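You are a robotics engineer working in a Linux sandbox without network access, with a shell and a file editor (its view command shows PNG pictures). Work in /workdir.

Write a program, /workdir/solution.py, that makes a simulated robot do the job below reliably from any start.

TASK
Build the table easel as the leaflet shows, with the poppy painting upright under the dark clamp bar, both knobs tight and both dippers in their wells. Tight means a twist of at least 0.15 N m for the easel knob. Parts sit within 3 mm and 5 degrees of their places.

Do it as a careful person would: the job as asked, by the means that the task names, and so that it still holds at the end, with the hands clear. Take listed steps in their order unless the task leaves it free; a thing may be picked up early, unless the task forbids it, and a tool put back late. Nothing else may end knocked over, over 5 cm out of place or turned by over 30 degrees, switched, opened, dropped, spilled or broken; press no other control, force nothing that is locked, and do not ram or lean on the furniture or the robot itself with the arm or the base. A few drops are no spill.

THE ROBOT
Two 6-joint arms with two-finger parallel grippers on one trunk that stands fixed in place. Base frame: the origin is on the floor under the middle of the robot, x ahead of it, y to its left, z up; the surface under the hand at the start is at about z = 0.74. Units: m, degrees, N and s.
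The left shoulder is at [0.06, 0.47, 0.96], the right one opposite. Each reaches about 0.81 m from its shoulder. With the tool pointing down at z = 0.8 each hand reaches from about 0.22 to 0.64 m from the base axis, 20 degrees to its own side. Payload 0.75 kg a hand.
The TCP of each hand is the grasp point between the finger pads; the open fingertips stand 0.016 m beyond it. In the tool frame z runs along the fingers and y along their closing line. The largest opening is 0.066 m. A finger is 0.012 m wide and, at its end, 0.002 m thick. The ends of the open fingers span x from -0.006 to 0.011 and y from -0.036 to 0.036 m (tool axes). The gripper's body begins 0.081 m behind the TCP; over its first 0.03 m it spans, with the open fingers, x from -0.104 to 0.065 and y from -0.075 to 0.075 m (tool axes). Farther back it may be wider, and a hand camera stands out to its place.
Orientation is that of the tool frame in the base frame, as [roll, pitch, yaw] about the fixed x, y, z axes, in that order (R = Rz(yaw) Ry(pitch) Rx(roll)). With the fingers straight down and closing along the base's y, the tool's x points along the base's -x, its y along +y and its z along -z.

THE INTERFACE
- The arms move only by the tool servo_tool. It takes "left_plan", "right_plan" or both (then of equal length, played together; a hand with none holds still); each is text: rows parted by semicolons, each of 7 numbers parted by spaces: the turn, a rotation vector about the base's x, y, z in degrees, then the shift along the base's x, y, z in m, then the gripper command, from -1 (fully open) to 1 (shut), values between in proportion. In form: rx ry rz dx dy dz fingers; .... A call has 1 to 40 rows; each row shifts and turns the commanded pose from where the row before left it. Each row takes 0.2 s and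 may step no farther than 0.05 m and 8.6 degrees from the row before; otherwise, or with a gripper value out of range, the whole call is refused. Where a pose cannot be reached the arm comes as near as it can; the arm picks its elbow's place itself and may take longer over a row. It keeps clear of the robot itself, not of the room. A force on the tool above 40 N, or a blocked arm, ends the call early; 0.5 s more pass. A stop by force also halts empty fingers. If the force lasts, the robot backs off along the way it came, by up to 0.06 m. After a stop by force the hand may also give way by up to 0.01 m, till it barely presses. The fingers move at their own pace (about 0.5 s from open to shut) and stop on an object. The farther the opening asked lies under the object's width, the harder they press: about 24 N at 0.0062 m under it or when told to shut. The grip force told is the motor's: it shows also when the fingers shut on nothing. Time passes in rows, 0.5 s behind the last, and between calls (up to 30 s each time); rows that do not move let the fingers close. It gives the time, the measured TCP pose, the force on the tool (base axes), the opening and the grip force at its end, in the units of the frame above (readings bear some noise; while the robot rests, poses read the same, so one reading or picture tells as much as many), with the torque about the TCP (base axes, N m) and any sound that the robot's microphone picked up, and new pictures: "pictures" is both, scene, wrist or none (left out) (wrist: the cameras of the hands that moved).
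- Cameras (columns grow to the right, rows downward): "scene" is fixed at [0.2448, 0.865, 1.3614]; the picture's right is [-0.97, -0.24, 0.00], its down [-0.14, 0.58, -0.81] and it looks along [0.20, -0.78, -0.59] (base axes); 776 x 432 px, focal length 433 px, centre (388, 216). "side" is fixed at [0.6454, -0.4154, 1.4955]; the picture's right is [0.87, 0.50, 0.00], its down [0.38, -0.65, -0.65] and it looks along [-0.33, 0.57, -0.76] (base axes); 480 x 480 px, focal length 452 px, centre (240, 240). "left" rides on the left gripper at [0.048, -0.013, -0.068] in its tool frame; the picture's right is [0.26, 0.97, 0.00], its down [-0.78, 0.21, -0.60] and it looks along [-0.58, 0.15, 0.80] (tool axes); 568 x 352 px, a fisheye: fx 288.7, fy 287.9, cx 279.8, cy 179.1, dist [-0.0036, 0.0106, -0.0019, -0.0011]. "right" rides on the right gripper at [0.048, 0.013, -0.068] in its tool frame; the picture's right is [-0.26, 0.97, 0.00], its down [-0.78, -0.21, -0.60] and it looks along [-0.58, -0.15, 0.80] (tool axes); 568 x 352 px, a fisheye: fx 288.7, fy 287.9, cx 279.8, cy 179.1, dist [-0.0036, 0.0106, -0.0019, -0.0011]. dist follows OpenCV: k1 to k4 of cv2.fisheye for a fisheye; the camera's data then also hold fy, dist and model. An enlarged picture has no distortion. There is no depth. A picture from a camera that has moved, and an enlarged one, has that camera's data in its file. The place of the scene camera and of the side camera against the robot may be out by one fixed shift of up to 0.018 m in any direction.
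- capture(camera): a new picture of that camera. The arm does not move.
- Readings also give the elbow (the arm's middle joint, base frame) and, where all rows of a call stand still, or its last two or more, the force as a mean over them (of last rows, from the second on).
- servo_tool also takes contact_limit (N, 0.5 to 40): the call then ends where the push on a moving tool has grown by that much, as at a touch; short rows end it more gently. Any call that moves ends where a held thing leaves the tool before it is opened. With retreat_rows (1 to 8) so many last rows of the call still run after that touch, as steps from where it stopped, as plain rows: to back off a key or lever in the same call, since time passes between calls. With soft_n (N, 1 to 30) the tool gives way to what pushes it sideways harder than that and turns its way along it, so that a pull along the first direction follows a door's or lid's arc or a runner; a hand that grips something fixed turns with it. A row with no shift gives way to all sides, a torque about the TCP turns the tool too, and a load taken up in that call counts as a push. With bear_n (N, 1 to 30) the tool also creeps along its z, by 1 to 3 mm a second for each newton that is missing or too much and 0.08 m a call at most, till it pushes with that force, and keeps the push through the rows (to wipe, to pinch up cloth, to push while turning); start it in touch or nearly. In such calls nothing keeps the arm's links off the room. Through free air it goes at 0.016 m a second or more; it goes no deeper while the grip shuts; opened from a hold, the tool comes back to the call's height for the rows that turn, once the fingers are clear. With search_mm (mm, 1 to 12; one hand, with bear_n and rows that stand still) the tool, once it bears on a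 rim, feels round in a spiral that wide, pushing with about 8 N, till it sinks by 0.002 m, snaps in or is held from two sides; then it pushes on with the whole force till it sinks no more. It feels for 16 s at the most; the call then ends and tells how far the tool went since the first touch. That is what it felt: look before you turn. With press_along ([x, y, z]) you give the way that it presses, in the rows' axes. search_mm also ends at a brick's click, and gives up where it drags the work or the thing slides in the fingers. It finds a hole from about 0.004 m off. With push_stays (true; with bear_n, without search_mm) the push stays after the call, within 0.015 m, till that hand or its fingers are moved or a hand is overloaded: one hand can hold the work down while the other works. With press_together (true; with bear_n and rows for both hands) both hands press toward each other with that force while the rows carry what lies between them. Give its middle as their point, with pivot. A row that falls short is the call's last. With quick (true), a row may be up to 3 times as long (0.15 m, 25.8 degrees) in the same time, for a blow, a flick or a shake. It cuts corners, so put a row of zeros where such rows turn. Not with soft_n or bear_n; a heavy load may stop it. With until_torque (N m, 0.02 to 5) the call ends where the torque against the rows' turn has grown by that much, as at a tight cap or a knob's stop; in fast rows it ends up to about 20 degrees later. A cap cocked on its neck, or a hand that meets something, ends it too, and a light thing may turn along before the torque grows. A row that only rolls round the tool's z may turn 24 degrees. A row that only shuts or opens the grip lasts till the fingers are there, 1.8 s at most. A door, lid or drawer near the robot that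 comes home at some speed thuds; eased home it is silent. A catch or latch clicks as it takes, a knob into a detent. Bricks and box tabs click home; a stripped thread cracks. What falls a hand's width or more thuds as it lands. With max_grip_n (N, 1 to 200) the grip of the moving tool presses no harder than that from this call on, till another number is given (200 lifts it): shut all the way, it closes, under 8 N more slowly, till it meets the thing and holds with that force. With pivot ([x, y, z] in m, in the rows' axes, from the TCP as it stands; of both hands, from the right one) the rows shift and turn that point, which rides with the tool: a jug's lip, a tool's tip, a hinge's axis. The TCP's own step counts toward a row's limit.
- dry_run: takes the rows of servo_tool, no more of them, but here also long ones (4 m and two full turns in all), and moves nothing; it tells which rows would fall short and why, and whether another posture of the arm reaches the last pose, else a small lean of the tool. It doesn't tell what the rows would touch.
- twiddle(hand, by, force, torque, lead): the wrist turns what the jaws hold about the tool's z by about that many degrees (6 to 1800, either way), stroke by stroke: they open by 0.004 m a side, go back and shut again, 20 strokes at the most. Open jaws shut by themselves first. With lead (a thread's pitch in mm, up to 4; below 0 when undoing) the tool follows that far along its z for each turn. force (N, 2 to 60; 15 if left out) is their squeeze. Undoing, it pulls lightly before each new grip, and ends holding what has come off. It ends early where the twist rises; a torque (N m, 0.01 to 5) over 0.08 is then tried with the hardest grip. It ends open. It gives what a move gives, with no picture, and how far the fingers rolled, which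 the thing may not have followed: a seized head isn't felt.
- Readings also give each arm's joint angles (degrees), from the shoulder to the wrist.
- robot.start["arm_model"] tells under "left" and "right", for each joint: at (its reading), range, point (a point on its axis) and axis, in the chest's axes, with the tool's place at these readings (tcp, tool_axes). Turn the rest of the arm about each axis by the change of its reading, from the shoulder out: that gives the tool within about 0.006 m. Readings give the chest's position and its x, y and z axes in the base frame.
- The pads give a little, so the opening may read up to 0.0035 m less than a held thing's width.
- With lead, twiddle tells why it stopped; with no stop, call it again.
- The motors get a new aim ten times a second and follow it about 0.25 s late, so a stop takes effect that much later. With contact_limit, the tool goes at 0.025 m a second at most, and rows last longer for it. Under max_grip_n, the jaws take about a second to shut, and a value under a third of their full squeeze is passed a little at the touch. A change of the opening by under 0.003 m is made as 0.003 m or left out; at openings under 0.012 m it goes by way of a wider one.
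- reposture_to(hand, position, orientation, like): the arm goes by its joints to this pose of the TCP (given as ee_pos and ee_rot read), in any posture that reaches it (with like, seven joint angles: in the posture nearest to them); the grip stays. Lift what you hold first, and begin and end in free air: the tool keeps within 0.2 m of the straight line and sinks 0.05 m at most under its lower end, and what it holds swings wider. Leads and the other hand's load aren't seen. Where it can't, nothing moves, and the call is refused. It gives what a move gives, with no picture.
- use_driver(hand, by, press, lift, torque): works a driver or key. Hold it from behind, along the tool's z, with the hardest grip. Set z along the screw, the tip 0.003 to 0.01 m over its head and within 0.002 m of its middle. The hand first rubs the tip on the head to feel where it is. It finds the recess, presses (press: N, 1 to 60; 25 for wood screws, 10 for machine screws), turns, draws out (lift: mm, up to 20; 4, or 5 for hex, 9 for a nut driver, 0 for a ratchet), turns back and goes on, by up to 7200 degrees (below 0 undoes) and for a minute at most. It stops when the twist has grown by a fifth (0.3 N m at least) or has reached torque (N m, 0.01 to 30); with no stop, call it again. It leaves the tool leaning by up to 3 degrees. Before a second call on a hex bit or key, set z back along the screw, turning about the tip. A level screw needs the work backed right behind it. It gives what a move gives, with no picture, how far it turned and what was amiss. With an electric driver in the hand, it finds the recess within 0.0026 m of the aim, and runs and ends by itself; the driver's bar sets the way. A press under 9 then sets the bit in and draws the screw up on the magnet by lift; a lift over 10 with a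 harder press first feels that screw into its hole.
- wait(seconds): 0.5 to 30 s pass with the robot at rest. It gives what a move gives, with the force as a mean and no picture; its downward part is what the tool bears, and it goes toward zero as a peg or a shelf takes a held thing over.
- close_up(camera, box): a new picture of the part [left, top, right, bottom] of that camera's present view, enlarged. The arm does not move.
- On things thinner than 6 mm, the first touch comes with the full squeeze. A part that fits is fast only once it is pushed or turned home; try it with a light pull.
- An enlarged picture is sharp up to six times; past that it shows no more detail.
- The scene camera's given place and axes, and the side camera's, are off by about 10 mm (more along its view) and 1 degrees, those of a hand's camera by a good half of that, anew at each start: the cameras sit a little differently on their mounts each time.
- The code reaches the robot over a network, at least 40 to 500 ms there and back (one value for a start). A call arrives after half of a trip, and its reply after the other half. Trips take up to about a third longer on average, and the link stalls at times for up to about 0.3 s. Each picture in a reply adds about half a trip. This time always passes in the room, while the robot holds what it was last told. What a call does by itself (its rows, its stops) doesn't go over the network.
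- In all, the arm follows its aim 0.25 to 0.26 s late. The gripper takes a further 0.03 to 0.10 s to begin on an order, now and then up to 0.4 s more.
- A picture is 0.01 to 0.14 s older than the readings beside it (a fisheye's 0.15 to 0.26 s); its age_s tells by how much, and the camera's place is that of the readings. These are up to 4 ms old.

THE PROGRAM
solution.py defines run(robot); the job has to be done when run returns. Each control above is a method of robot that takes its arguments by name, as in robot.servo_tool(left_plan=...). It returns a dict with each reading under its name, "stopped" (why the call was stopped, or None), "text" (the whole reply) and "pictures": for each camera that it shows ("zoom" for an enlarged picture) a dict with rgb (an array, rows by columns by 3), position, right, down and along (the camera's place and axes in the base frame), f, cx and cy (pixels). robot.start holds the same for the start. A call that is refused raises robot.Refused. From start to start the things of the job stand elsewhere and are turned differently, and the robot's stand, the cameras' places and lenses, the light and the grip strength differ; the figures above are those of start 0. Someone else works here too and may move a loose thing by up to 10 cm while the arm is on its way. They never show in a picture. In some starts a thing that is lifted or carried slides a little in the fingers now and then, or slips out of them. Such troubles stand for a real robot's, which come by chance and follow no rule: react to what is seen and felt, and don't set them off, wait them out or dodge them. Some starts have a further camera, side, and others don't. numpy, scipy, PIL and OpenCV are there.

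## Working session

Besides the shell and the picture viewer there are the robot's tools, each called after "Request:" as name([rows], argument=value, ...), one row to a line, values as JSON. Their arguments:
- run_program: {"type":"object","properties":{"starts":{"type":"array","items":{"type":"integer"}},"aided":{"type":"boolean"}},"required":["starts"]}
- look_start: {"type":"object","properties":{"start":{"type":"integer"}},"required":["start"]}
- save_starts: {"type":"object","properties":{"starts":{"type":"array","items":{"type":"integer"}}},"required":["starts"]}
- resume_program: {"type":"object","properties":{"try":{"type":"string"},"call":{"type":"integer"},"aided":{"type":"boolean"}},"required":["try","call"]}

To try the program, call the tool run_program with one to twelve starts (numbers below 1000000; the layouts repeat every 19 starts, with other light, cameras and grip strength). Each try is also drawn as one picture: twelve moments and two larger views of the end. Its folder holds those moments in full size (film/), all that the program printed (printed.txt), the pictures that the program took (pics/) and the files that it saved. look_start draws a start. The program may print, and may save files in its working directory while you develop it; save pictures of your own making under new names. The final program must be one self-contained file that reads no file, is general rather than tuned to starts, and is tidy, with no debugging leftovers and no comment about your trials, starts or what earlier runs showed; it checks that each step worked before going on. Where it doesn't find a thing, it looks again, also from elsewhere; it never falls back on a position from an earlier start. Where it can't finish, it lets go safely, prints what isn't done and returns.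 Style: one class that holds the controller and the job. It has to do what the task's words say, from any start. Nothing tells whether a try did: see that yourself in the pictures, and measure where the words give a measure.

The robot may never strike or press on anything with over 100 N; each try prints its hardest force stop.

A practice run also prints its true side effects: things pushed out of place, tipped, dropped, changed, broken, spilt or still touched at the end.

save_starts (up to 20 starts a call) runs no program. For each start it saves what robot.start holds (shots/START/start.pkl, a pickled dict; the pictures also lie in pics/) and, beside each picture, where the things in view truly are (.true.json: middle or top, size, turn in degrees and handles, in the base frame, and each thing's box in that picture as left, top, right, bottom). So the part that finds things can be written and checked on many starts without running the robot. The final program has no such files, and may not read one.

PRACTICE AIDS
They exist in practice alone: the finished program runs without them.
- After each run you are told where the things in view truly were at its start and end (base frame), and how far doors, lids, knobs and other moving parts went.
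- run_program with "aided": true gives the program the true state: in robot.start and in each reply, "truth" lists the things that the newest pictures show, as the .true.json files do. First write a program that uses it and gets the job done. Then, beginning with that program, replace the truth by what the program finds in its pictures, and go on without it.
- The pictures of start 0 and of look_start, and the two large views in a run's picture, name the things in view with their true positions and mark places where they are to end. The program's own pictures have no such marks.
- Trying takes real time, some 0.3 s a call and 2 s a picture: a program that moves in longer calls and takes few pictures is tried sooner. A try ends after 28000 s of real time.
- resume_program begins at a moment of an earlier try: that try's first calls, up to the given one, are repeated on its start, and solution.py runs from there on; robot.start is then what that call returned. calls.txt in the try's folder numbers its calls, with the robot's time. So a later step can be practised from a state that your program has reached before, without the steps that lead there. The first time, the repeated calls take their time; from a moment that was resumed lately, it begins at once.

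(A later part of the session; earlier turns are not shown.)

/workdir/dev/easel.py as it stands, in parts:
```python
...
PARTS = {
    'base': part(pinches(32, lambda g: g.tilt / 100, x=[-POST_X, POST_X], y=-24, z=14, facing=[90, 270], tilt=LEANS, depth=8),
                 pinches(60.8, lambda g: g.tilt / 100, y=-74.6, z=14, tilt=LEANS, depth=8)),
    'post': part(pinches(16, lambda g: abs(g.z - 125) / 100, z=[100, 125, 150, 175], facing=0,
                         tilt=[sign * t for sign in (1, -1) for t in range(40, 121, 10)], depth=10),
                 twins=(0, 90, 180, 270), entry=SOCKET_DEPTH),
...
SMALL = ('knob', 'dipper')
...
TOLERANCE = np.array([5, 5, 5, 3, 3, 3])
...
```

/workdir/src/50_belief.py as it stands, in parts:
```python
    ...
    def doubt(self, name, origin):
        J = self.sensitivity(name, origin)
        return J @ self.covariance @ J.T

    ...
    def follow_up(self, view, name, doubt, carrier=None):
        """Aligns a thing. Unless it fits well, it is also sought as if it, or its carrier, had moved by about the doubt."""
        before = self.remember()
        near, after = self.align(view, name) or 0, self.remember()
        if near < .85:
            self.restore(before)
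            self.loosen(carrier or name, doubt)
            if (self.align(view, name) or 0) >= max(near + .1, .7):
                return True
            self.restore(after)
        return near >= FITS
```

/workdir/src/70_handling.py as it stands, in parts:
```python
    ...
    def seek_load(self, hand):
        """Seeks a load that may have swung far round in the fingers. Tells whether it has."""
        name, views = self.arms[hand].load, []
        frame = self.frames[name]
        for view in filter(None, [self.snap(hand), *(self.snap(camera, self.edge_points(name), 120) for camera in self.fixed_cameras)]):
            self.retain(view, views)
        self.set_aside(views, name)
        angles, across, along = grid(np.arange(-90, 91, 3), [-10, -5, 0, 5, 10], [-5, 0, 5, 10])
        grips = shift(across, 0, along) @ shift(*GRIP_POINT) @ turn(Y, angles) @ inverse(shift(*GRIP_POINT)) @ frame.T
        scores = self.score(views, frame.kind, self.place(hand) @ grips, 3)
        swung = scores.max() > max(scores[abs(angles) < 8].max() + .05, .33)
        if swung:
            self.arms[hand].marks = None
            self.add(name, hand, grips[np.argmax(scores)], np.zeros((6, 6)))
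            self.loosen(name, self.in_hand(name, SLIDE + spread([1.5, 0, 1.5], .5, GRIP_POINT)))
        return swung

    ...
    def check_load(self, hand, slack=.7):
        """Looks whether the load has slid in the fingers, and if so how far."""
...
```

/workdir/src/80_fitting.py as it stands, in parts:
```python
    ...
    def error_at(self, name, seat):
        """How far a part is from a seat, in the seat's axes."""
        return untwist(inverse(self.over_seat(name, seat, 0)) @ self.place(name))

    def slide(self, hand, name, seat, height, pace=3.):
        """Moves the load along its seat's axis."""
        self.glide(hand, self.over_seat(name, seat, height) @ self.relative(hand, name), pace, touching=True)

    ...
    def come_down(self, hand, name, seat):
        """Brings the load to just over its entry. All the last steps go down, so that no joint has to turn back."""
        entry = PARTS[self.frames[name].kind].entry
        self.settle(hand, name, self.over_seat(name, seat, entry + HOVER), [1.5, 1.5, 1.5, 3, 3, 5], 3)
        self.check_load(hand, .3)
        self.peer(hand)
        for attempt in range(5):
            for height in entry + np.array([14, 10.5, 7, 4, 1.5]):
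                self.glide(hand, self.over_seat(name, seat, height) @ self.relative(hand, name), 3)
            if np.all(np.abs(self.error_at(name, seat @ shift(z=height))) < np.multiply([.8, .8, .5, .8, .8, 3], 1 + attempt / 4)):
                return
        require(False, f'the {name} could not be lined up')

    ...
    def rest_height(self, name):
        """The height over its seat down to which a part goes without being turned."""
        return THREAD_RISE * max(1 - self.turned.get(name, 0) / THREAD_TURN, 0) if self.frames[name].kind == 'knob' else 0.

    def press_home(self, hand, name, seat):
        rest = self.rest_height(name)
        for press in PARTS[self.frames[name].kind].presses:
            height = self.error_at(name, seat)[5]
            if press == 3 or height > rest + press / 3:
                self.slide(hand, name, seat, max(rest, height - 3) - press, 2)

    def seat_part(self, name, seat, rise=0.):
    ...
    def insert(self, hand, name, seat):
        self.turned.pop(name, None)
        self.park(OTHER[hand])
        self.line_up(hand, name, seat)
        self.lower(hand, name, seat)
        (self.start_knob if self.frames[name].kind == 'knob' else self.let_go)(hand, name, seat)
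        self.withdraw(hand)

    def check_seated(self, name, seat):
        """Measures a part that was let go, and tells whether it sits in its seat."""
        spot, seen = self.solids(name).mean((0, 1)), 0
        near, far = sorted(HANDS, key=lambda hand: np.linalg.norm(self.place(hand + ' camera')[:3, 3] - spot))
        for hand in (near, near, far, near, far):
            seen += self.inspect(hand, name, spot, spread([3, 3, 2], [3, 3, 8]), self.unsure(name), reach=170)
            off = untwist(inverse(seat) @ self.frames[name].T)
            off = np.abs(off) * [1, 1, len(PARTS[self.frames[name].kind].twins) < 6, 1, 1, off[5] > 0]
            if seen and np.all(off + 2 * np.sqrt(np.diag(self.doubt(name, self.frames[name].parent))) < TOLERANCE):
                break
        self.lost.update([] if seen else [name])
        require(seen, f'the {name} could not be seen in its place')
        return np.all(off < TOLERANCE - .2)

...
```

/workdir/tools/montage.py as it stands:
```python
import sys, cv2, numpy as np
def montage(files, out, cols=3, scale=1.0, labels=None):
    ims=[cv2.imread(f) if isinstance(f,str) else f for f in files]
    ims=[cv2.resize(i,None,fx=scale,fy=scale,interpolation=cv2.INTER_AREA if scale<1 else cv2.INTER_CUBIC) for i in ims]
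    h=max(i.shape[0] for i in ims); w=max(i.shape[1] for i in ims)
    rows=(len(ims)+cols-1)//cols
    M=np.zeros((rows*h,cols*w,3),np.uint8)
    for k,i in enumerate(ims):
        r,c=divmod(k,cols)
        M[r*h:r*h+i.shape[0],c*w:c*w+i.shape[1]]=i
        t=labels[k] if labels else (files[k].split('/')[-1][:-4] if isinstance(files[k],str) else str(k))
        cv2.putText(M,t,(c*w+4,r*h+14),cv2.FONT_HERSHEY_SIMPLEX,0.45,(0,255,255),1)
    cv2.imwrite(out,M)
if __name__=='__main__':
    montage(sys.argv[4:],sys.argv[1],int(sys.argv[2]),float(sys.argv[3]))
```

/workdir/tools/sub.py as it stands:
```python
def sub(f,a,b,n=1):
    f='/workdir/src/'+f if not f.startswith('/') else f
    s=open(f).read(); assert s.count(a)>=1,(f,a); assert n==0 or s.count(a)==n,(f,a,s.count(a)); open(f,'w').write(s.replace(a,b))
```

```bash
cd /workdir; python3 - <<'E'
import sys; sys.path.insert(0,'tools')
from sub import sub
sub('50_belief.py','''        """Aligns a thing. Unless it fits well, it is also sought as if it, or its carrier, had moved by about the doubt."""''',
'''        """Aligns a thing. Unless it fits well, it is also sought as if it, or its carrier, had moved by about the doubt;
        that is believed if it leaves at most a third as many points unexplained."""''')
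sub('50_belief.py','max(near + .1, .7)','max((2 + near) / 3, .75)')
sub('70_handling.py',"max(scores[abs(angles) < 8].max() + .05, .33)","max(scores[abs(angles) < 8].max() + .05, .5 if frame.kind in SMALL else .33)")
sub('80_fitting.py','''        for attempt in range(5):
            for height in entry + np.array([14, 10.5, 7, 4, 1.5]):
''','''        for attempt, run_up in enumerate((1, 1, 1.6, 2.2, 1.3, 1.9, 1)):
            for height in entry + 1.5 + run_up * np.array([12.5, 9, 5.5, 2.5, 0]):
''')
sub('80_fitting.py','''        rest = self.rest_height(name)
        for press in PARTS[self.frames[name].kind].presses:
            height = self.error_at(name, seat)[5]
            if press == 3 or height > rest + press / 3:
                self.slide(hand, name, seat, max(rest, height - 3) - press, 2)
''','''        """Presses a part into its seat. Nothing guides the painting sideways,
        so it is raised a little and lowered again till it stands in the middle."""
        rest = self.rest_height(name)
        for limit in (1, 1.1, 1.2, 1.4, 1.6, np.inf):
            for press in PARTS[self.frames[name].kind].presses:
                height = self.error_at(name, seat)[5]
                if press == 3 or height > rest + press / 3:
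                    self.slide(hand, name, seat, max(rest, height - 3) - press, 2)
            if name != 'painting' or abs(self.error_at(name, seat)[3]) < limit:
                break
            for height in (7, 3, -1):
                self.slide(hand, name, seat, height)
            self.check_load(hand, .3)
''')
sub('80_fitting.py',"return np.all(off < TOLERANCE - .2)","return np.all(off < TOLERANCE - [.2, .2, .2, .9, .2, .2])")
E
grep -n "def lastview" -A25 dev/bench.py; ls runs/058_start136 | head -20; ls runs/058_start136/pics | sed -n 1,12p; sed -n 1,60p runs/058_start136/log.txt | cut -c1-200; grep -n "knob\|ledge" src/20_shapes.py
```

```text
5:def lastview(b,d):
6-    f=glob.glob('%s/v%04d_*.jpg'%(d,b.calls))
7-    if not f: return
8-    cam=f[0].split('_')[-1][:-4]; cs=[int(l.split()[0]) for l in open(d+'/calls.txt') if 'capture' in l or 'close_up' in l]; ps=sorted((p for p in glob.glob(d+'/pics/*.png') if '/000_' not in p),key=lambda p:int(p.split('/')[-1].split('_')[0])); assert len(cs)==len(ps),(len(cs),len(ps)); p=[ps[cs.index(b.calls)]]
9-    if not p: return
10-    pic=json.load(open(p[0][:-3]+'json')); pic['rgb']=cv2.imread(p[0])[...,::-1].copy()
11-    return EaselBuilder.view(b,cam,pic)
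12-def one(f):
13-    b=offline(f); v=lastview(b,os.path.dirname(f)); out=[]
14-    if v is None: return out
15-    rng=np.random.default_rng(1); mem=b.remember()
16-    for n in b.things('base'):
17-        k=b.frames[n].kind
18-        if k=='base' or len(b.outline_in(v,n).uv)<20: continue
19-        pts=b.edge_points(n); uv=lambda: pixels(v.picture,apply(inverse(b.place(v.frame)@inverse(b.place(n))),pts0))
20-        pts0=apply(inverse(b.place(n)),pts[b.shown(v.camera,pts)]); uv=lambda: pixels(v.picture,apply(inverse(b.place(v.frame))@b.place(n),pts0))
21-        if len(pts0)<5: continue
22-        uv0=uv(); sc=np.median(b.outline_in(v,n).scale)
23-        mid=shift(*MODELS[k].middle); A=adjoint(mid); D=A@spread(4,5)@A.T
24-        ray=unit(apply(inverse(b.place(n)),b.place(v.frame)[:3,3])-MODELS[k].middle)
25-        far=unit(np.cross(ray,np.eye(3)[np.argmax(np.ptp(MODELS[k].solids,axis=(0,1)))]+.01))*35*rng.choice([-1,1]); near=rng.multivariate_normal(np.zeros(6),D)
26-        row=[]
27-        for K in KS:
28-            easel.GRAIN=K; b.random=np.random.default_rng(0)
29-            b.restore(mem); b.loosen(n,spread(.3,.5)); t=b.align(v,n,0) or 0
30-            b.restore(mem); b.frames[n].T=b.frames[n].T@shift(*far); b.loosen(n,D); fp=b.align(v,n,0) or 0; e1=np.median(np.linalg.norm(uv()-uv0,axis=1))/sc
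calls.txt
ck_s0.pk
ck_s1.pk
ck_s10.pk
ck_s11.pk
ck_s12.pk
ck_s2.pk
ck_s3.pk
ck_s4.pk
ck_s5.pk
ck_s6.pk
ck_s7.pk
ck_s8.pk
ck_s9.pk
film
film.png
log.txt
pics
printed.txt
sends.txt
000_left.json
000_left.png
000_right.json
000_right.png
000_scene.json
000_scene.png
000_side.json
000_side.png
003_left.json
003_left.png
007_left.json
007_left.png
[0] STEP 0 finding the parts
[9] calibrated left True [-0.4 -0.1  0.7  9.8  2.8 -4.3]
[20] calibrated right True [ 0.2 -0.2 -0.4  5.7 -1.9 -3.8]
[38] search all
[38]    found left board 0.54  [508. 331. 753.] up [0. 0. 1.] yaw -93 6
[38]    found right board 0.34  [ 492. -197.  760.] up [0. 0. 1.] yaw -88 6
[38]    found painting 0.77  [ 626. -193.  823.] up [ 0. -0.  1.] yaw -88 6
[38]    found ledge 0.69  [ 449. -200.  775.] up [0. 0. 1.] yaw -88 6
[38]    found clamp bar 0.67  [ 526. -196.  771.] up [0. 0. 1.] yaw -87 6
[38]    found post 1 0.59  [502. 421. 773.] up [0. 1. 0.] yaw -4 6
[38]    found post 2 0.54  [501. 371. 773.] up [0. 1. 0.] yaw -3 6
[38]    found head rail 0.78  [507. 310. 772.] up [0. 0. 1.] yaw 176 6
[38]    found dipper 1 0.60  [373. -49. 759.] up [0. 0. 1.] yaw 57 6
[38]    found dipper 2 0.57  [ 374. -158.  768.] up [0. 0. 1.] yaw -82 6
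[38]    found knob 1 0.84  [614. 234. 758.] up [0. 0. 1.] yaw -132 6
[38]    found knob 2 0.57  [469. 193. 753.] up [0. 1. 0.] yaw -173 6
[54] searched; lost set()
[54] things base 568 47 774 93 | left board 510 318 753 -94 | right board 494 -210 760 -87 | painting 629 -204 825 -88 | ledge 452 -212 776 -87 | clamp bar 530 -208 771 -87 | post 1 506 409 772 -4 | p
== s0 call 54 t=127 cpu=66
[54] STEP 1 clearing the dipper 1 away
[54] pick dipper 1 right skew 0 merit 3.37 [-2. -3. 37.] [ 0. -0. -1.]
[65]   closed [ 0.1 -0.1  0.1  0.6 -0.  -0. ] [ 0.4  0.   0.   0.7  0.1 -0.7] 40.8 30.8 marks 42
[68]   load kept [ 0.4  0.   0.   0.7  0.1 -0.7] blur 1.1 40.8
[68] set down [ 365. -313.  749.] -66
[72]   load kept [ 0.4  0.   0.   0.7  0.1 -0.7] blur 1.2 40.8
== s1 call 78 t=203 cpu=71
[78] STEP 2 clearing the dipper 2 away
== s2 call 78 t=203 cpu=71
[78] STEP 3 clearing the knob 1 away
== s3 call 78 t=203 cpu=71
[78] STEP 4 clearing the knob 2 away
[78] pick knob 2 left skew 0 merit 0.06 [-0.  8. 18.] [ 0.   -0.94 -0.34]
[90]   closed [-0.1 -0.  -0.2 -0.   0.1 -0.2] [ 0.3 -3.8 -0.3 -8.1 -0.4  6.4] 26.4 30.7 marks 25
[93]   load kept [ 0.3 -3.8 -0.3 -8.1 -0.4  6.4] blur 2.8 26.4
[96]   load kept [ 0.3 -3.8 -0.3 -8.1 -0.4  6.4] blur 2.9 26.4
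[96] set down [380. 248. 761.] -21
[100]   load kept [ 0.3 -3.8 -0.3 -8.1 -0.4  6.4] blur 3.0 26.4
[106] pick knob 2 left skew 0 merit 1.82 [ 4.  8. 17.] [-0.35 -0.61 -0.71]
[117]   closed [ 0.2 -0.4  0.3  0.   0.5 -1.2] [-0.8  0.7 -0.8 -0.4 -0.1 -1.4] 26.4 31.6 marks 22
[120]   load kept [-0.8  0.7 -0.8 -0.4 -0.1 -1.4] blur 1.4 26.4
[120] set down [384. 241. 748.] 151
[123]   load kept [-0.8  0.7 -0.8 -0.4 -0.1 -1.4] blur 1.5 26.4
== s4 call 129 t=307 cpu=78
[129] STEP 5 standing the base
[129] site [433.  52.] 30 [-53.0, -26.7, -26.5, -26.8, -26.9, -9.5, -9.2, -8.8, -9.2, -9.4, -11.3, -9.3, -9.7, -10.6, -10.4] cpu 95
[129] pick base left skew 0 merit 2.03 [ 75. -17.  19.] [-0.   -0.5  -0.87]
[141]   closed [ 0.1 -0.  -0.  -0.5  0.3  0.2] [-0.1 -0.2 -0.1 -0.7  0.1 -0.1] 31.7 31.4 marks 128
[144]   load MOVED [-0.1  0.5 -0.1 -0.9  0.1 -0.1] blur 1.9 31.7
[147]   load kept [-0.1  0.5 -0.1 -0.9  0.1 -0.1] blur 2.1 31.7
[150]   load kept [-0.1  0.5 -0.1 -0.9  0.1 -0.1] blur 2.2 31.7
[150] set down [433.  52. 740.] 30
[154]   load kept [-0.1  0.5 -0.1 -0.9  0.1 -0.1] blur 2.3 31.7
== s5 call 160 t=404 cpu=177
[160] STEP 6 fitting the post
[160] pick post 1 left skew 0 merit 2.83 [ -0.   5. 130.] [ 0.   -0.94 -0.34]
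[176]   closed [-0.2  0.5 -0.1  0.5 -0.4  0.8] [0.9 0.3 0.8 0.2 0.3 1. ] 14.9 31.2 marks 19
[179]   load kept [0.9 0.3 0.8 0.2 0.3 1. ] blur 5.0 14.9
[183]   load kept [0.9 0.3 0.8 0.2 0.3 1. ] blur 6.3 14.9
[187]   load MOVEDmeas [ 0.1 -0.1  0.3 -3.2  0.5  2. ] blur 2.1 14.9
[191]   inspect True [-0.8 -0.3 -2.7] [0.52 0.61 0.38] ['base 0.98', 'post 1 0.89']
115:    'ledge': [block(-110, 110, -30, 16.2, 0, LEDGE_THICKNESS, skip=[(1, 0)]),
123:    'knob': [tube(13.8, 1.7, 17.2, BLACK), hoop(1.7 * Z, 13.8, -1, 1, BLACK), hoop(17.2 * Z, 13.8, 1, 1, ANY),
```

```bash
cd /workdir; ls runs/058_start136/v00[89]*.jpg runs/058_start136/v01[012]*.jpg | tr '\n' ' '; python3 tools/montage.py view/k136.png 3 0.9 $(ls runs/058_start136/v00[89]*.jpg runs/058_start136/v01[012]*.jpg | head -12); sed -n 112,128p src/20_shapes.py
```

```text
runs/058_start136/v0083_left.jpg runs/058_start136/v0086_left.jpg runs/058_start136/v0090_left.jpg runs/058_start136/v0093_left.jpg runs/058_start136/v0096_left.jpg runs/058_start136/v0100_left.jpg runs/058_start136/v0106_left.jpg runs/058_start136/v0110_left.jpg runs/058_start136/v0113_left.jpg runs/058_start136/v0117_left.jpg runs/058_start136/v0120_left.jpg runs/058_start136/v0123_left.jpg runs/058_start136/v0129_left.jpg MODELS = {kind: model(pieces) for kind, pieces in {
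    'base': easel_base(),
    'post': [prism([square(6, 0), square(8, 4), square(8, 235), square(5.5, POST_LENGTH)]), tube(3, 241, 257, ANY)],
    'ledge': [block(-110, 110, -30, 16.2, 0, LEDGE_THICKNESS, skip=[(1, 0)]),
              block(-110, 110, -30, -16.2, LEDGE_THICKNESS, 21.8, skip=UNDERSIDE),
              mouth(square(8.7, LEDGE_THICKNESS, -POST_X)), mouth(square(8.7, LEDGE_THICKNESS, POST_X))],
    'painting': [block(-100, 100, -2, 2, 0, PAINTING_HEIGHT, ANY, 0)],
    'clamp bar': [block(-95, 95, -24, 16.2, 0, 19.8), block(-25, 25, -24, -16, -7, 0, skip=TOPSIDE),
                  mouth(square(8.7, 19.8, -POST_X)), mouth(square(8.7, 19.8, POST_X))],
    'head rail': [block(-92, 92, -12, 12, 0, HEAD_THICKNESS)]
    + [hoop(np.array([x, 0, HEAD_THICKNESS]), 3.75, 1, -1, count=12) for x in (-POST_X, POST_X)],
    'knob': [tube(13.8, 1.7, 17.2, BLACK), hoop(1.7 * Z, 13.8, -1, 1, BLACK), hoop(17.2 * Z, 13.8, 1, 1, ANY),
             bulk(-5, 5, -5, 5, 0, 1.7)],
    'dipper': [tube(20, 0, 38, ANY), hoop(0 * Z, 20, -1, 1, ANY), hoop(39.5 * Z, 21, 1, 1, ANY)],
    'left board': [SLAB] + [block(-110, 70, y - 5.2, y + 5.2, BOARD_TOP, 25.2, skip=UNDERSIDE) for y in (-60, 60)],
    'right board': [SLAB, block(-50, 50, 122.6, 147.4, BOARD_TOP, 39, skip=UNDERSIDE)]
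    + [block(x - 5.2, x + 5.2, -67, 56, BOARD_TOP, 25.2, skip=UNDERSIDE) for x in (-40, 40)],
```

View /workdir/view/k136.png

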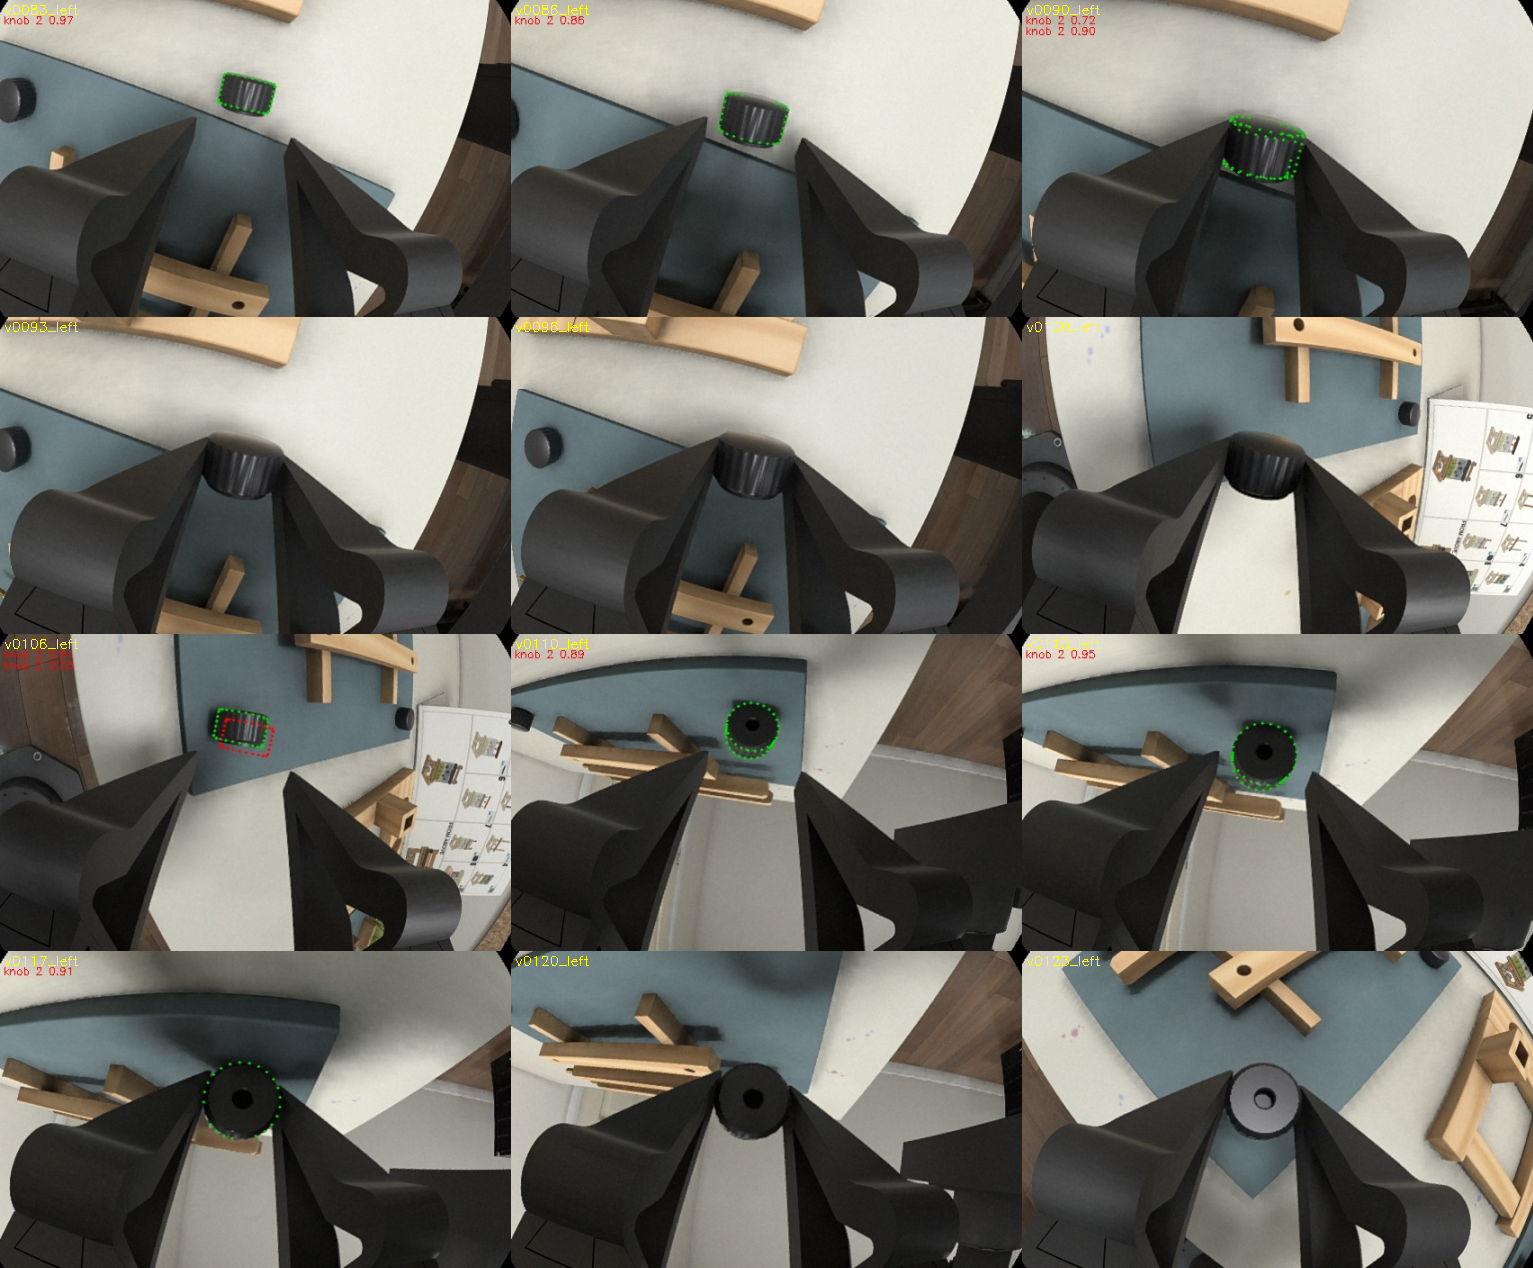

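```bash
cd /workdir; cat src/65_planning.py; grep -n "END_FOR_END" src/*.py dev/logged.py
```

```text
    # ------------------------------------------------------------ planning grips

    def scenery(self, but=()):
        """Everything but the arms, their loads and the named things."""
        return self.obstacles([*but, *(name for hand in HANDS for name in self.own_frames(hand))])

    def reach_for(self, hand, tools):
        """How easily the arm makes each run of tool poses (first axis): at most 1, and 0 if it can't."""
        q, margin = self.postures(hand, tools)
        return np.sqrt(np.clip(np.minimum(margin.min(0), 70 - np.abs(np.diff(q, axis=0)).max((0, -1))) / 40, 0, 1))

    def room_for(self, hand, tools, openings, fixed, wanted=True):
        """How freely the open gripper passes through each run of tool poses: at most 1, and 0 if it can't."""
        room, openings = np.zeros(tools.shape[1:-2]), np.minimum(openings, FULL_OPENING)
        for opening in np.unique(openings):
            chosen = np.broadcast_to(wanted & (openings == opening), room.shape).copy()
            room[chosen] = 1
            for run in tools:
                if chosen.any():
                    gaps = clearance(carried(run[chosen], self.hand_solids(hand, opening)), fixed, 7.)
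                    room[chosen] = np.clip((gaps - 1.5) / 5.5, 0, room[chosen])
                    chosen &= room > 0
        return room

    @staticmethod
    def runs(tools, *lifts):
        """The poses that the tool passes as it comes to each of these, and as it moves on by each lift."""
        return np.array([tools @ shift(z=-BACK_OFF), tools @ shift(z=-BACK_OFF / 2), tools, *(shift(*lift) @ tools for lift in lifts)])

    def seat_runs(self, kind, seat, grips):
        part = PARTS[kind]
        return self.runs(seat @ part.twins[:, None] @ grips, *np.outer([.25, .6, 1], (part.entry + HOVER) * seat[:3, 2]))

    @staticmethod
    def merit(reach, room):
        return np.where((reach > 0) & (room > 0), reach + room / 2, -np.inf)

    def rate(self, hand, tools, openings, fixed):
        """The merit of each run of tool poses: at most 1.5, and minus infinity if it can't be made."""
        reach = self.reach_for(hand, tools)
        room = self.room_for(hand, tools, openings, fixed, reach > 0)
        if room.any():
            forearms = self.arm_solids(hand, self.postures(hand, tools[::2, room > 0])[0])[:, :, -1].swapaxes(0, 1)
            room[room > 0] *= ramp(clearance(forearms, fixed), 10, 30)
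        return self.merit(reach, room)

    def rate_taking(self, hand, name, gone=(), place=None):
        """The merit of each skew, twin and grip for taking a thing up. Ways that were tried before count less."""
        kind, place = self.frames[name].kind, self.place(name) if place is None else place
        part, fixed = PARTS[kind], np.r_[self.scenery([name, *gone]), carried(place, MODELS[kind].solids)]
        tools = place @ part.twins[:, None] @ part.poses
        worn = sum(.6 * np.exp(-np.linalg.norm(tails(tools) - tail, axis=-1) / 50) for tail in self.tried[name, hand])
        merits = np.full((len(SKEWS),) + tools.shape[:2], -np.inf)
        for merit, skew in zip(merits, SKEWS):
            able = part.skews >= abs(skew)
            if able.any():
                runs = self.runs(tools[:, able] @ skewed(skew), LIFT * Z)
                merit[:, able] = self.rate(hand, runs, part.widths[able] + GAP + abs(skew) / 3, fixed) - abs(skew) / 40
        return merits - worn

    def strokes(self, hand, name, seat, grips):
        """How far the hand can turn a knob on its stud clockwise, starting from each twin with each grip."""
        part = PARTS['knob']
        tools = seat @ part.twins[:, None] @ grips
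        q = self.postures(hand, tools)[0]
        usable = self.rate(hand, np.array([tools, shift(*THREAD_RISE * seat[:3, 2]) @ tools]), part.widths[0] + GAP, self.scenery([name])) > .9
        linked = usable & np.roll(usable, 1, 0) & (np.abs(q - np.roll(q, 1, 0)).max(-1) < 45)
        return AROUND[1] * np.cumprod([np.roll(linked, k, 0) for k in range(14)], 0).sum(0)

    def plan_strokes(self, name, seat):
        """The hand, the grip and the angles with which a knob is best screwed down."""
        part, plans = PARTS['knob'], []
        for hand in HANDS:
            strokes = self.strokes(hand, name, seat, part.poses)
            middles = (AROUND[:, None] - strokes // 2) // AROUND[1] % len(AROUND)
            entries = self.rate(hand, self.runs(seat @ part.twins[:, None] @ part.poses), part.widths + GAP, self.scenery([name]))
            merit = np.take_along_axis(entries, middles, 0) / 3 - 2 * part.costs - 150 / np.maximum(strokes, 1)
            twin, grip = np.unravel_index(np.argmax(merit), merit.shape)
            plans.append(Record(hand=hand, grip=part.twins[twin] @ part.poses[grip], stroke=strokes[twin, grip], merit=merit[twin, grip],
                                middle=-((AROUND[twin] - AROUND[middles[twin, grip]]) % 360)))
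        best = max(plans, key=lambda plan: plan.merit)
        return best if best.merit > -9 else None

    def rate_seating(self, hand, name, seat, grips, widths):
        """The merit of each twin and grip for bringing a thing down into a seat, given in the world."""
        kind = self.frames[name].kind
        seat = seat @ THREAD_START if kind == 'knob' else seat
        merit = self.rate(hand, self.seat_runs(kind, seat, grips), widths + GAP, self.scenery([name]))
        if kind == 'knob':
            strokes = self.strokes(hand, name, seat, grips)
            return np.where(strokes >= FIRST_STROKE, merit - 40 / np.maximum(strokes, 1), -np.inf)
        return merit

    def rate_grips(self, hand, name, seat):
        """The merit of each grip for seating a thing. It is less where the thing would blind the hand's camera."""
        kind = self.frames[name].kind
        part = PARTS[kind]
        gaps = clearance(carried(part.poses @ self.frames[hand + ' camera'].T, LENS), MODELS[kind].solids, 45.)
        return self.rate_seating(hand, name, seat, part.poses, part.widths).max(0) - part.costs - ramp(gaps, 45, 15)

    def rate_sites(self, sites):
        """The merit of building the rest with the base at each of these poses."""
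        built = np.r_[MODELS['base'].solids, FLOOR]
        total, gone = np.zeros(len(sites)), []
        for kind, seats in SEATS.items():
            part, names, merits = PARTS[kind], self.named(kind, ['table']), []
            takes = [{hand: self.rate_taking(hand, name, gone).max((0, 1)) for hand in HANDS} for name in names]
            bodies = carried(seats, MODELS[kind].solids)
            for k, seat in enumerate(seats):
                tools, puts = self.seat_runs(kind, seat, part.poses), {}
                for hand in HANDS:
                    room = self.room_for(hand, tools, part.widths + GAP, np.concatenate([built, *np.delete(bodies, k, 0)]))
                    reach = np.zeros((len(sites),) + room.shape)
                    reach[:, room > 0] = [self.reach_for(hand, site @ tools[[0, 2, -1]][:, room > 0]) for site in sites]
                    puts[hand] = np.sort(self.merit(reach, room), 1)[:, -6 if kind == 'knob' else -1] - part.costs
                merits.append([np.max([np.maximum(np.minimum(puts[hand], take[hand] + .3), puts[hand] - HANDOVER_COST * (
                    1 if len(part.twins) < 6 and take[OTHER[hand]].max() > -np.inf else 2.5)).max(1) for hand in HANDS], 0) for take in takes])
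            merits = np.maximum(merits, -10)
            total += np.maximum(np.trace(merits), np.trace(merits[::-1]))
            built, gone = np.concatenate([built, *bodies]), gone + names
        return total

    def plan_handover(self, giver, name, grip, width, wanted):
        """Where the giver should hold out a thing and how the other hand should take it, best first.
        Wanted is the merit of each grip for what the taker has to do next."""
        taker, part, body = OTHER[giver], PARTS[self.frames[name].kind], MODELS[self.frames[name].kind].solids
        tools = self.runs(part.twins[:, None] @ part.poses)
        giving = np.concatenate([body, *carried(self.runs(grip), self.hand_solids(giver, min(width + GAP, FULL_OPENING)))])
        room = self.room_for(taker, tools, part.widths + GAP, giving, wanted > -np.inf)
        twins, grips = np.nonzero(room > .6)
        count, fixed = 1500, self.scenery([name])
        tilts = self.random.uniform(0, 45, count) * self.random.integers(0, 2, count)
        places = (shift(*self.random.uniform([230, -260, 850], [540, 260, 1150], (count, 3)).T) @ turn(Z, self.random.uniform(0, 360, count))
                  @ turn(X, tilts) @ turn(Z, self.random.uniform(0, 360, count)) @ shift(*-body.mean((0, 1))))
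        usable = np.flatnonzero(self.reach_for(giver, self.runs(places @ grip)) > .6)
        usable = usable[clearance(np.concatenate([carried(places[usable], giving), self.arm_solids(
            giver, self.postures(giver, places[usable] @ grip)[0])[:, 1:]], 1), fixed) > 25]
        if not len(usable) or not len(grips):
            return
        reach = self.reach_for(taker, places[usable, None] @ tools[::2, None, twins, grips])
        merit = np.where(reach > .6, reach / 2 + wanted[grips] - tilts[usable, None] / 90, -np.inf)
        for _ in range(40):
            m, g = np.unravel_index(np.argmax(merit), merit.shape)
            if merit[m, g] == -np.inf:
                return
            place, run = places[usable[m]], places[usable[m]] @ tools[:, twins[g], grips[g]]
            arms = self.arm_solids(taker, self.postures(taker, run)[0])[:, 1:], self.arm_solids(giver, self.postures(giver, place @ grip)[0])
            hands = carried(run, self.hand_solids(taker, FULL_OPENING)), carried(place, giving)
            if min(clearance(hands[0], np.r_[fixed, arms[1]]).min(), clearance(arms[0], np.r_[fixed, arms[1], hands[1]]).min()) > 20:
                yield Record(name=name, hand=taker, skew=0, grip=tools[2, twins[g], grips[g]], width=part.widths[grips[g]],
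                             place=place, merit=merit[m, g])
                merit[:, g] = -np.inf
            merit[m] = -np.inf

    def plan_passing(self, giver, name, grip, width, puts):
        """The next handover on the way to a grip that can seat the thing: to the other hand, or there and back."""
        taker, part = OTHER[giver], PARTS[self.frames[name].kind]
        plan = next(self.plan_handover(giver, name, grip, width, puts[taker]), None)
        if plan is None and puts[giver].max() > -np.inf:
            outward = np.linalg.norm(tails(part.poses) - tails(grip), axis=1) / 150 - part.costs
            for there in islice(self.plan_handover(giver, name, grip, width, outward), 6):
                back = next(self.plan_handover(taker, name, there.grip, there.width, puts[giver]), None)
                if back:
                    there.merit = back.merit - HANDOVER_COST
                    return there
        return plan

    def plan_standing(self, hand, name, grip, width, tilts, count=400):
        """Free poses in which the hand can leave a thing, and their merits. Best is a board, far from other parts."""
        body, fixed = MODELS[self.frames[name].kind], self.scenery([name])
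        stances = tilts[self.random.integers(len(tilts), size=count)] @ shift(*-body.middle)
        x, y, yaw = self.random.uniform([-1, -1, 0], [1, 1, 360], (count, 3)).T
        stances = shift(z=-carried(stances, body.solids)[..., 2].min((1, 2))) @ turn(Z, yaw) @ stances
        places = np.concatenate([self.place(board) @ shift(100 * x, 135 * y, BOARD_TOP) @ stances for board in BOARDS]
                                + [self.bench() @ shift(150 * x, 135 * y) @ stances])
        places = places[clearance(carried(shift(z=12) @ places, body.solids), fixed) > 9]
        eases = self.rate(hand, self.runs(shift(z=2.5) @ places @ grip, LIFT * Z), width + GAP, fixed)
        places, eases = places[eases > .3], eases[eases > .3]
        parts = np.concatenate([self.solids(other) for other in self.things() if other != name and other not in BOARDS])
        aside = np.abs(apply(inverse(self.bench()), places[:, :3, 3])[:, 0])
        return places, eases + clearance(carried(places, body.solids), parts, 50.) / 50 + ramp(aside, 140, 200) - 2

    def plan_relay(self, giver, name, grip, width, puts):
        """Where to stand a thing so that it can be taken anew with a grip that can seat it."""
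        kind = self.frames[name].kind
        part, rests, relays = PARTS[kind], LOOKS[kind].rests[:None if kind == 'knob' else 1], []
        places, eases = self.plan_standing(giver, name, grip, width, np.concatenate(rests[:, None] @ part.twins))
        if kind == 'painting' or not len(places):
            return None
        eases += places[:, 2, :3] @ rests[0, 2, :3] - 1
        places, eases = places[np.argsort(-eases)[:80]], -np.sort(-eases)[:80]
        tools = self.runs(places[:, None, None] @ part.twins[::len(part.twins) // 12 + 1, None] @ part.poses)[::2]
        hopes = eases + np.max([(self.merit(self.reach_for(hand, tools), 1) + puts[hand]).max((1, 2)) for hand in HANDS], 0)
        for k in np.argsort(-hopes)[:6]:
            again = max((self.rate_taking(hand, name, place=places[k]) + puts[hand]).max() for hand in HANDS)
            relays.append(Record(place=places[k], merit=again + eases[k] - 2))
        best = max(relays, key=lambda relay: relay.merit)
        return best if best.merit > -np.inf else None

    def ways_to_take(self, names, puts):
        """The best way to take one of the things straight to its goal, and some easy ways that are unlike each other."""
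        part, ways, unlike = PARTS[self.frames[names[0]].kind], [], []
        for name, hand in product(names, HANDS):
            takes = self.rate_taking(hand, name) + self.random.uniform(0, .1, len(part.costs))
            for g in np.flatnonzero(takes.max((0, 1)) > -np.inf):
                skew, twin = np.unravel_index(np.argmax(takes[..., g]), takes.shape[:2])
                ways.append(Record(name=name, hand=hand, skew=SKEWS[skew], grip=part.twins[twin] @ part.poses[g], width=part.widths[g],
                                   ease=takes[skew, twin, g] - part.costs[g] / 2, merit=takes[skew, twin, g] + puts[hand][g]))
        best = max(ways, key=lambda way: way.merit, default=None)
        while ways and len(unlike) < 8:
            gaps = [min([200] + [np.linalg.norm(tails(way.grip) - tails(other.grip)) for other in unlike]) for way in ways]
            unlike.append(ways.pop(np.argmax([way.ease + gap / 200 for way, gap in zip(ways, gaps)])))
        return best, unlike

    def plan_detour(self, ways, detour, cost, puts):
        """The best of some ways to take a thing, where its grip has to be changed on the way, or None."""
        plans = [(way, detour(way.hand, way.name, way.grip, way.width, puts)) for way in ways]
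        return max((Record(**{**vars(way), 'merit': way.ease + plan.merit - .5 - cost}) for way, plan in plans if plan),
                   key=lambda way: way.merit, default=None)

    def plan_fetch(self, names, seat):
        """Which of the things to take for a seat, with which hand and how."""
        puts = {hand: self.rate_grips(hand, names[0], seat) for hand in HANDS}
        best, ways = self.ways_to_take(names, puts)
        if best is None or max(merits.max() for merits in puts.values()) == -np.inf:
            return None
        for detour, cost, count in ((self.plan_passing, HANDOVER_COST, 8), (self.plan_relay, RELAY_COST, 4)):
            if best.merit < 3 - 2 * cost:
                best = max(best, self.plan_detour(ways[:count], detour, cost, puts) or best, key=lambda way: way.merit)
        return best if best.merit > -np.inf else None

src/40_head.py:19:END_FOR_END = shift(*MODELS['clamp bar'].middle) @ turn(Z, 180) @ shift(*-MODELS['clamp bar'].middle)
src/55_looking.py:5:            for twin in (np.eye(4), END_FOR_END):
src/55_looking.py:11:                self.relabel(name, END_FOR_END)
```

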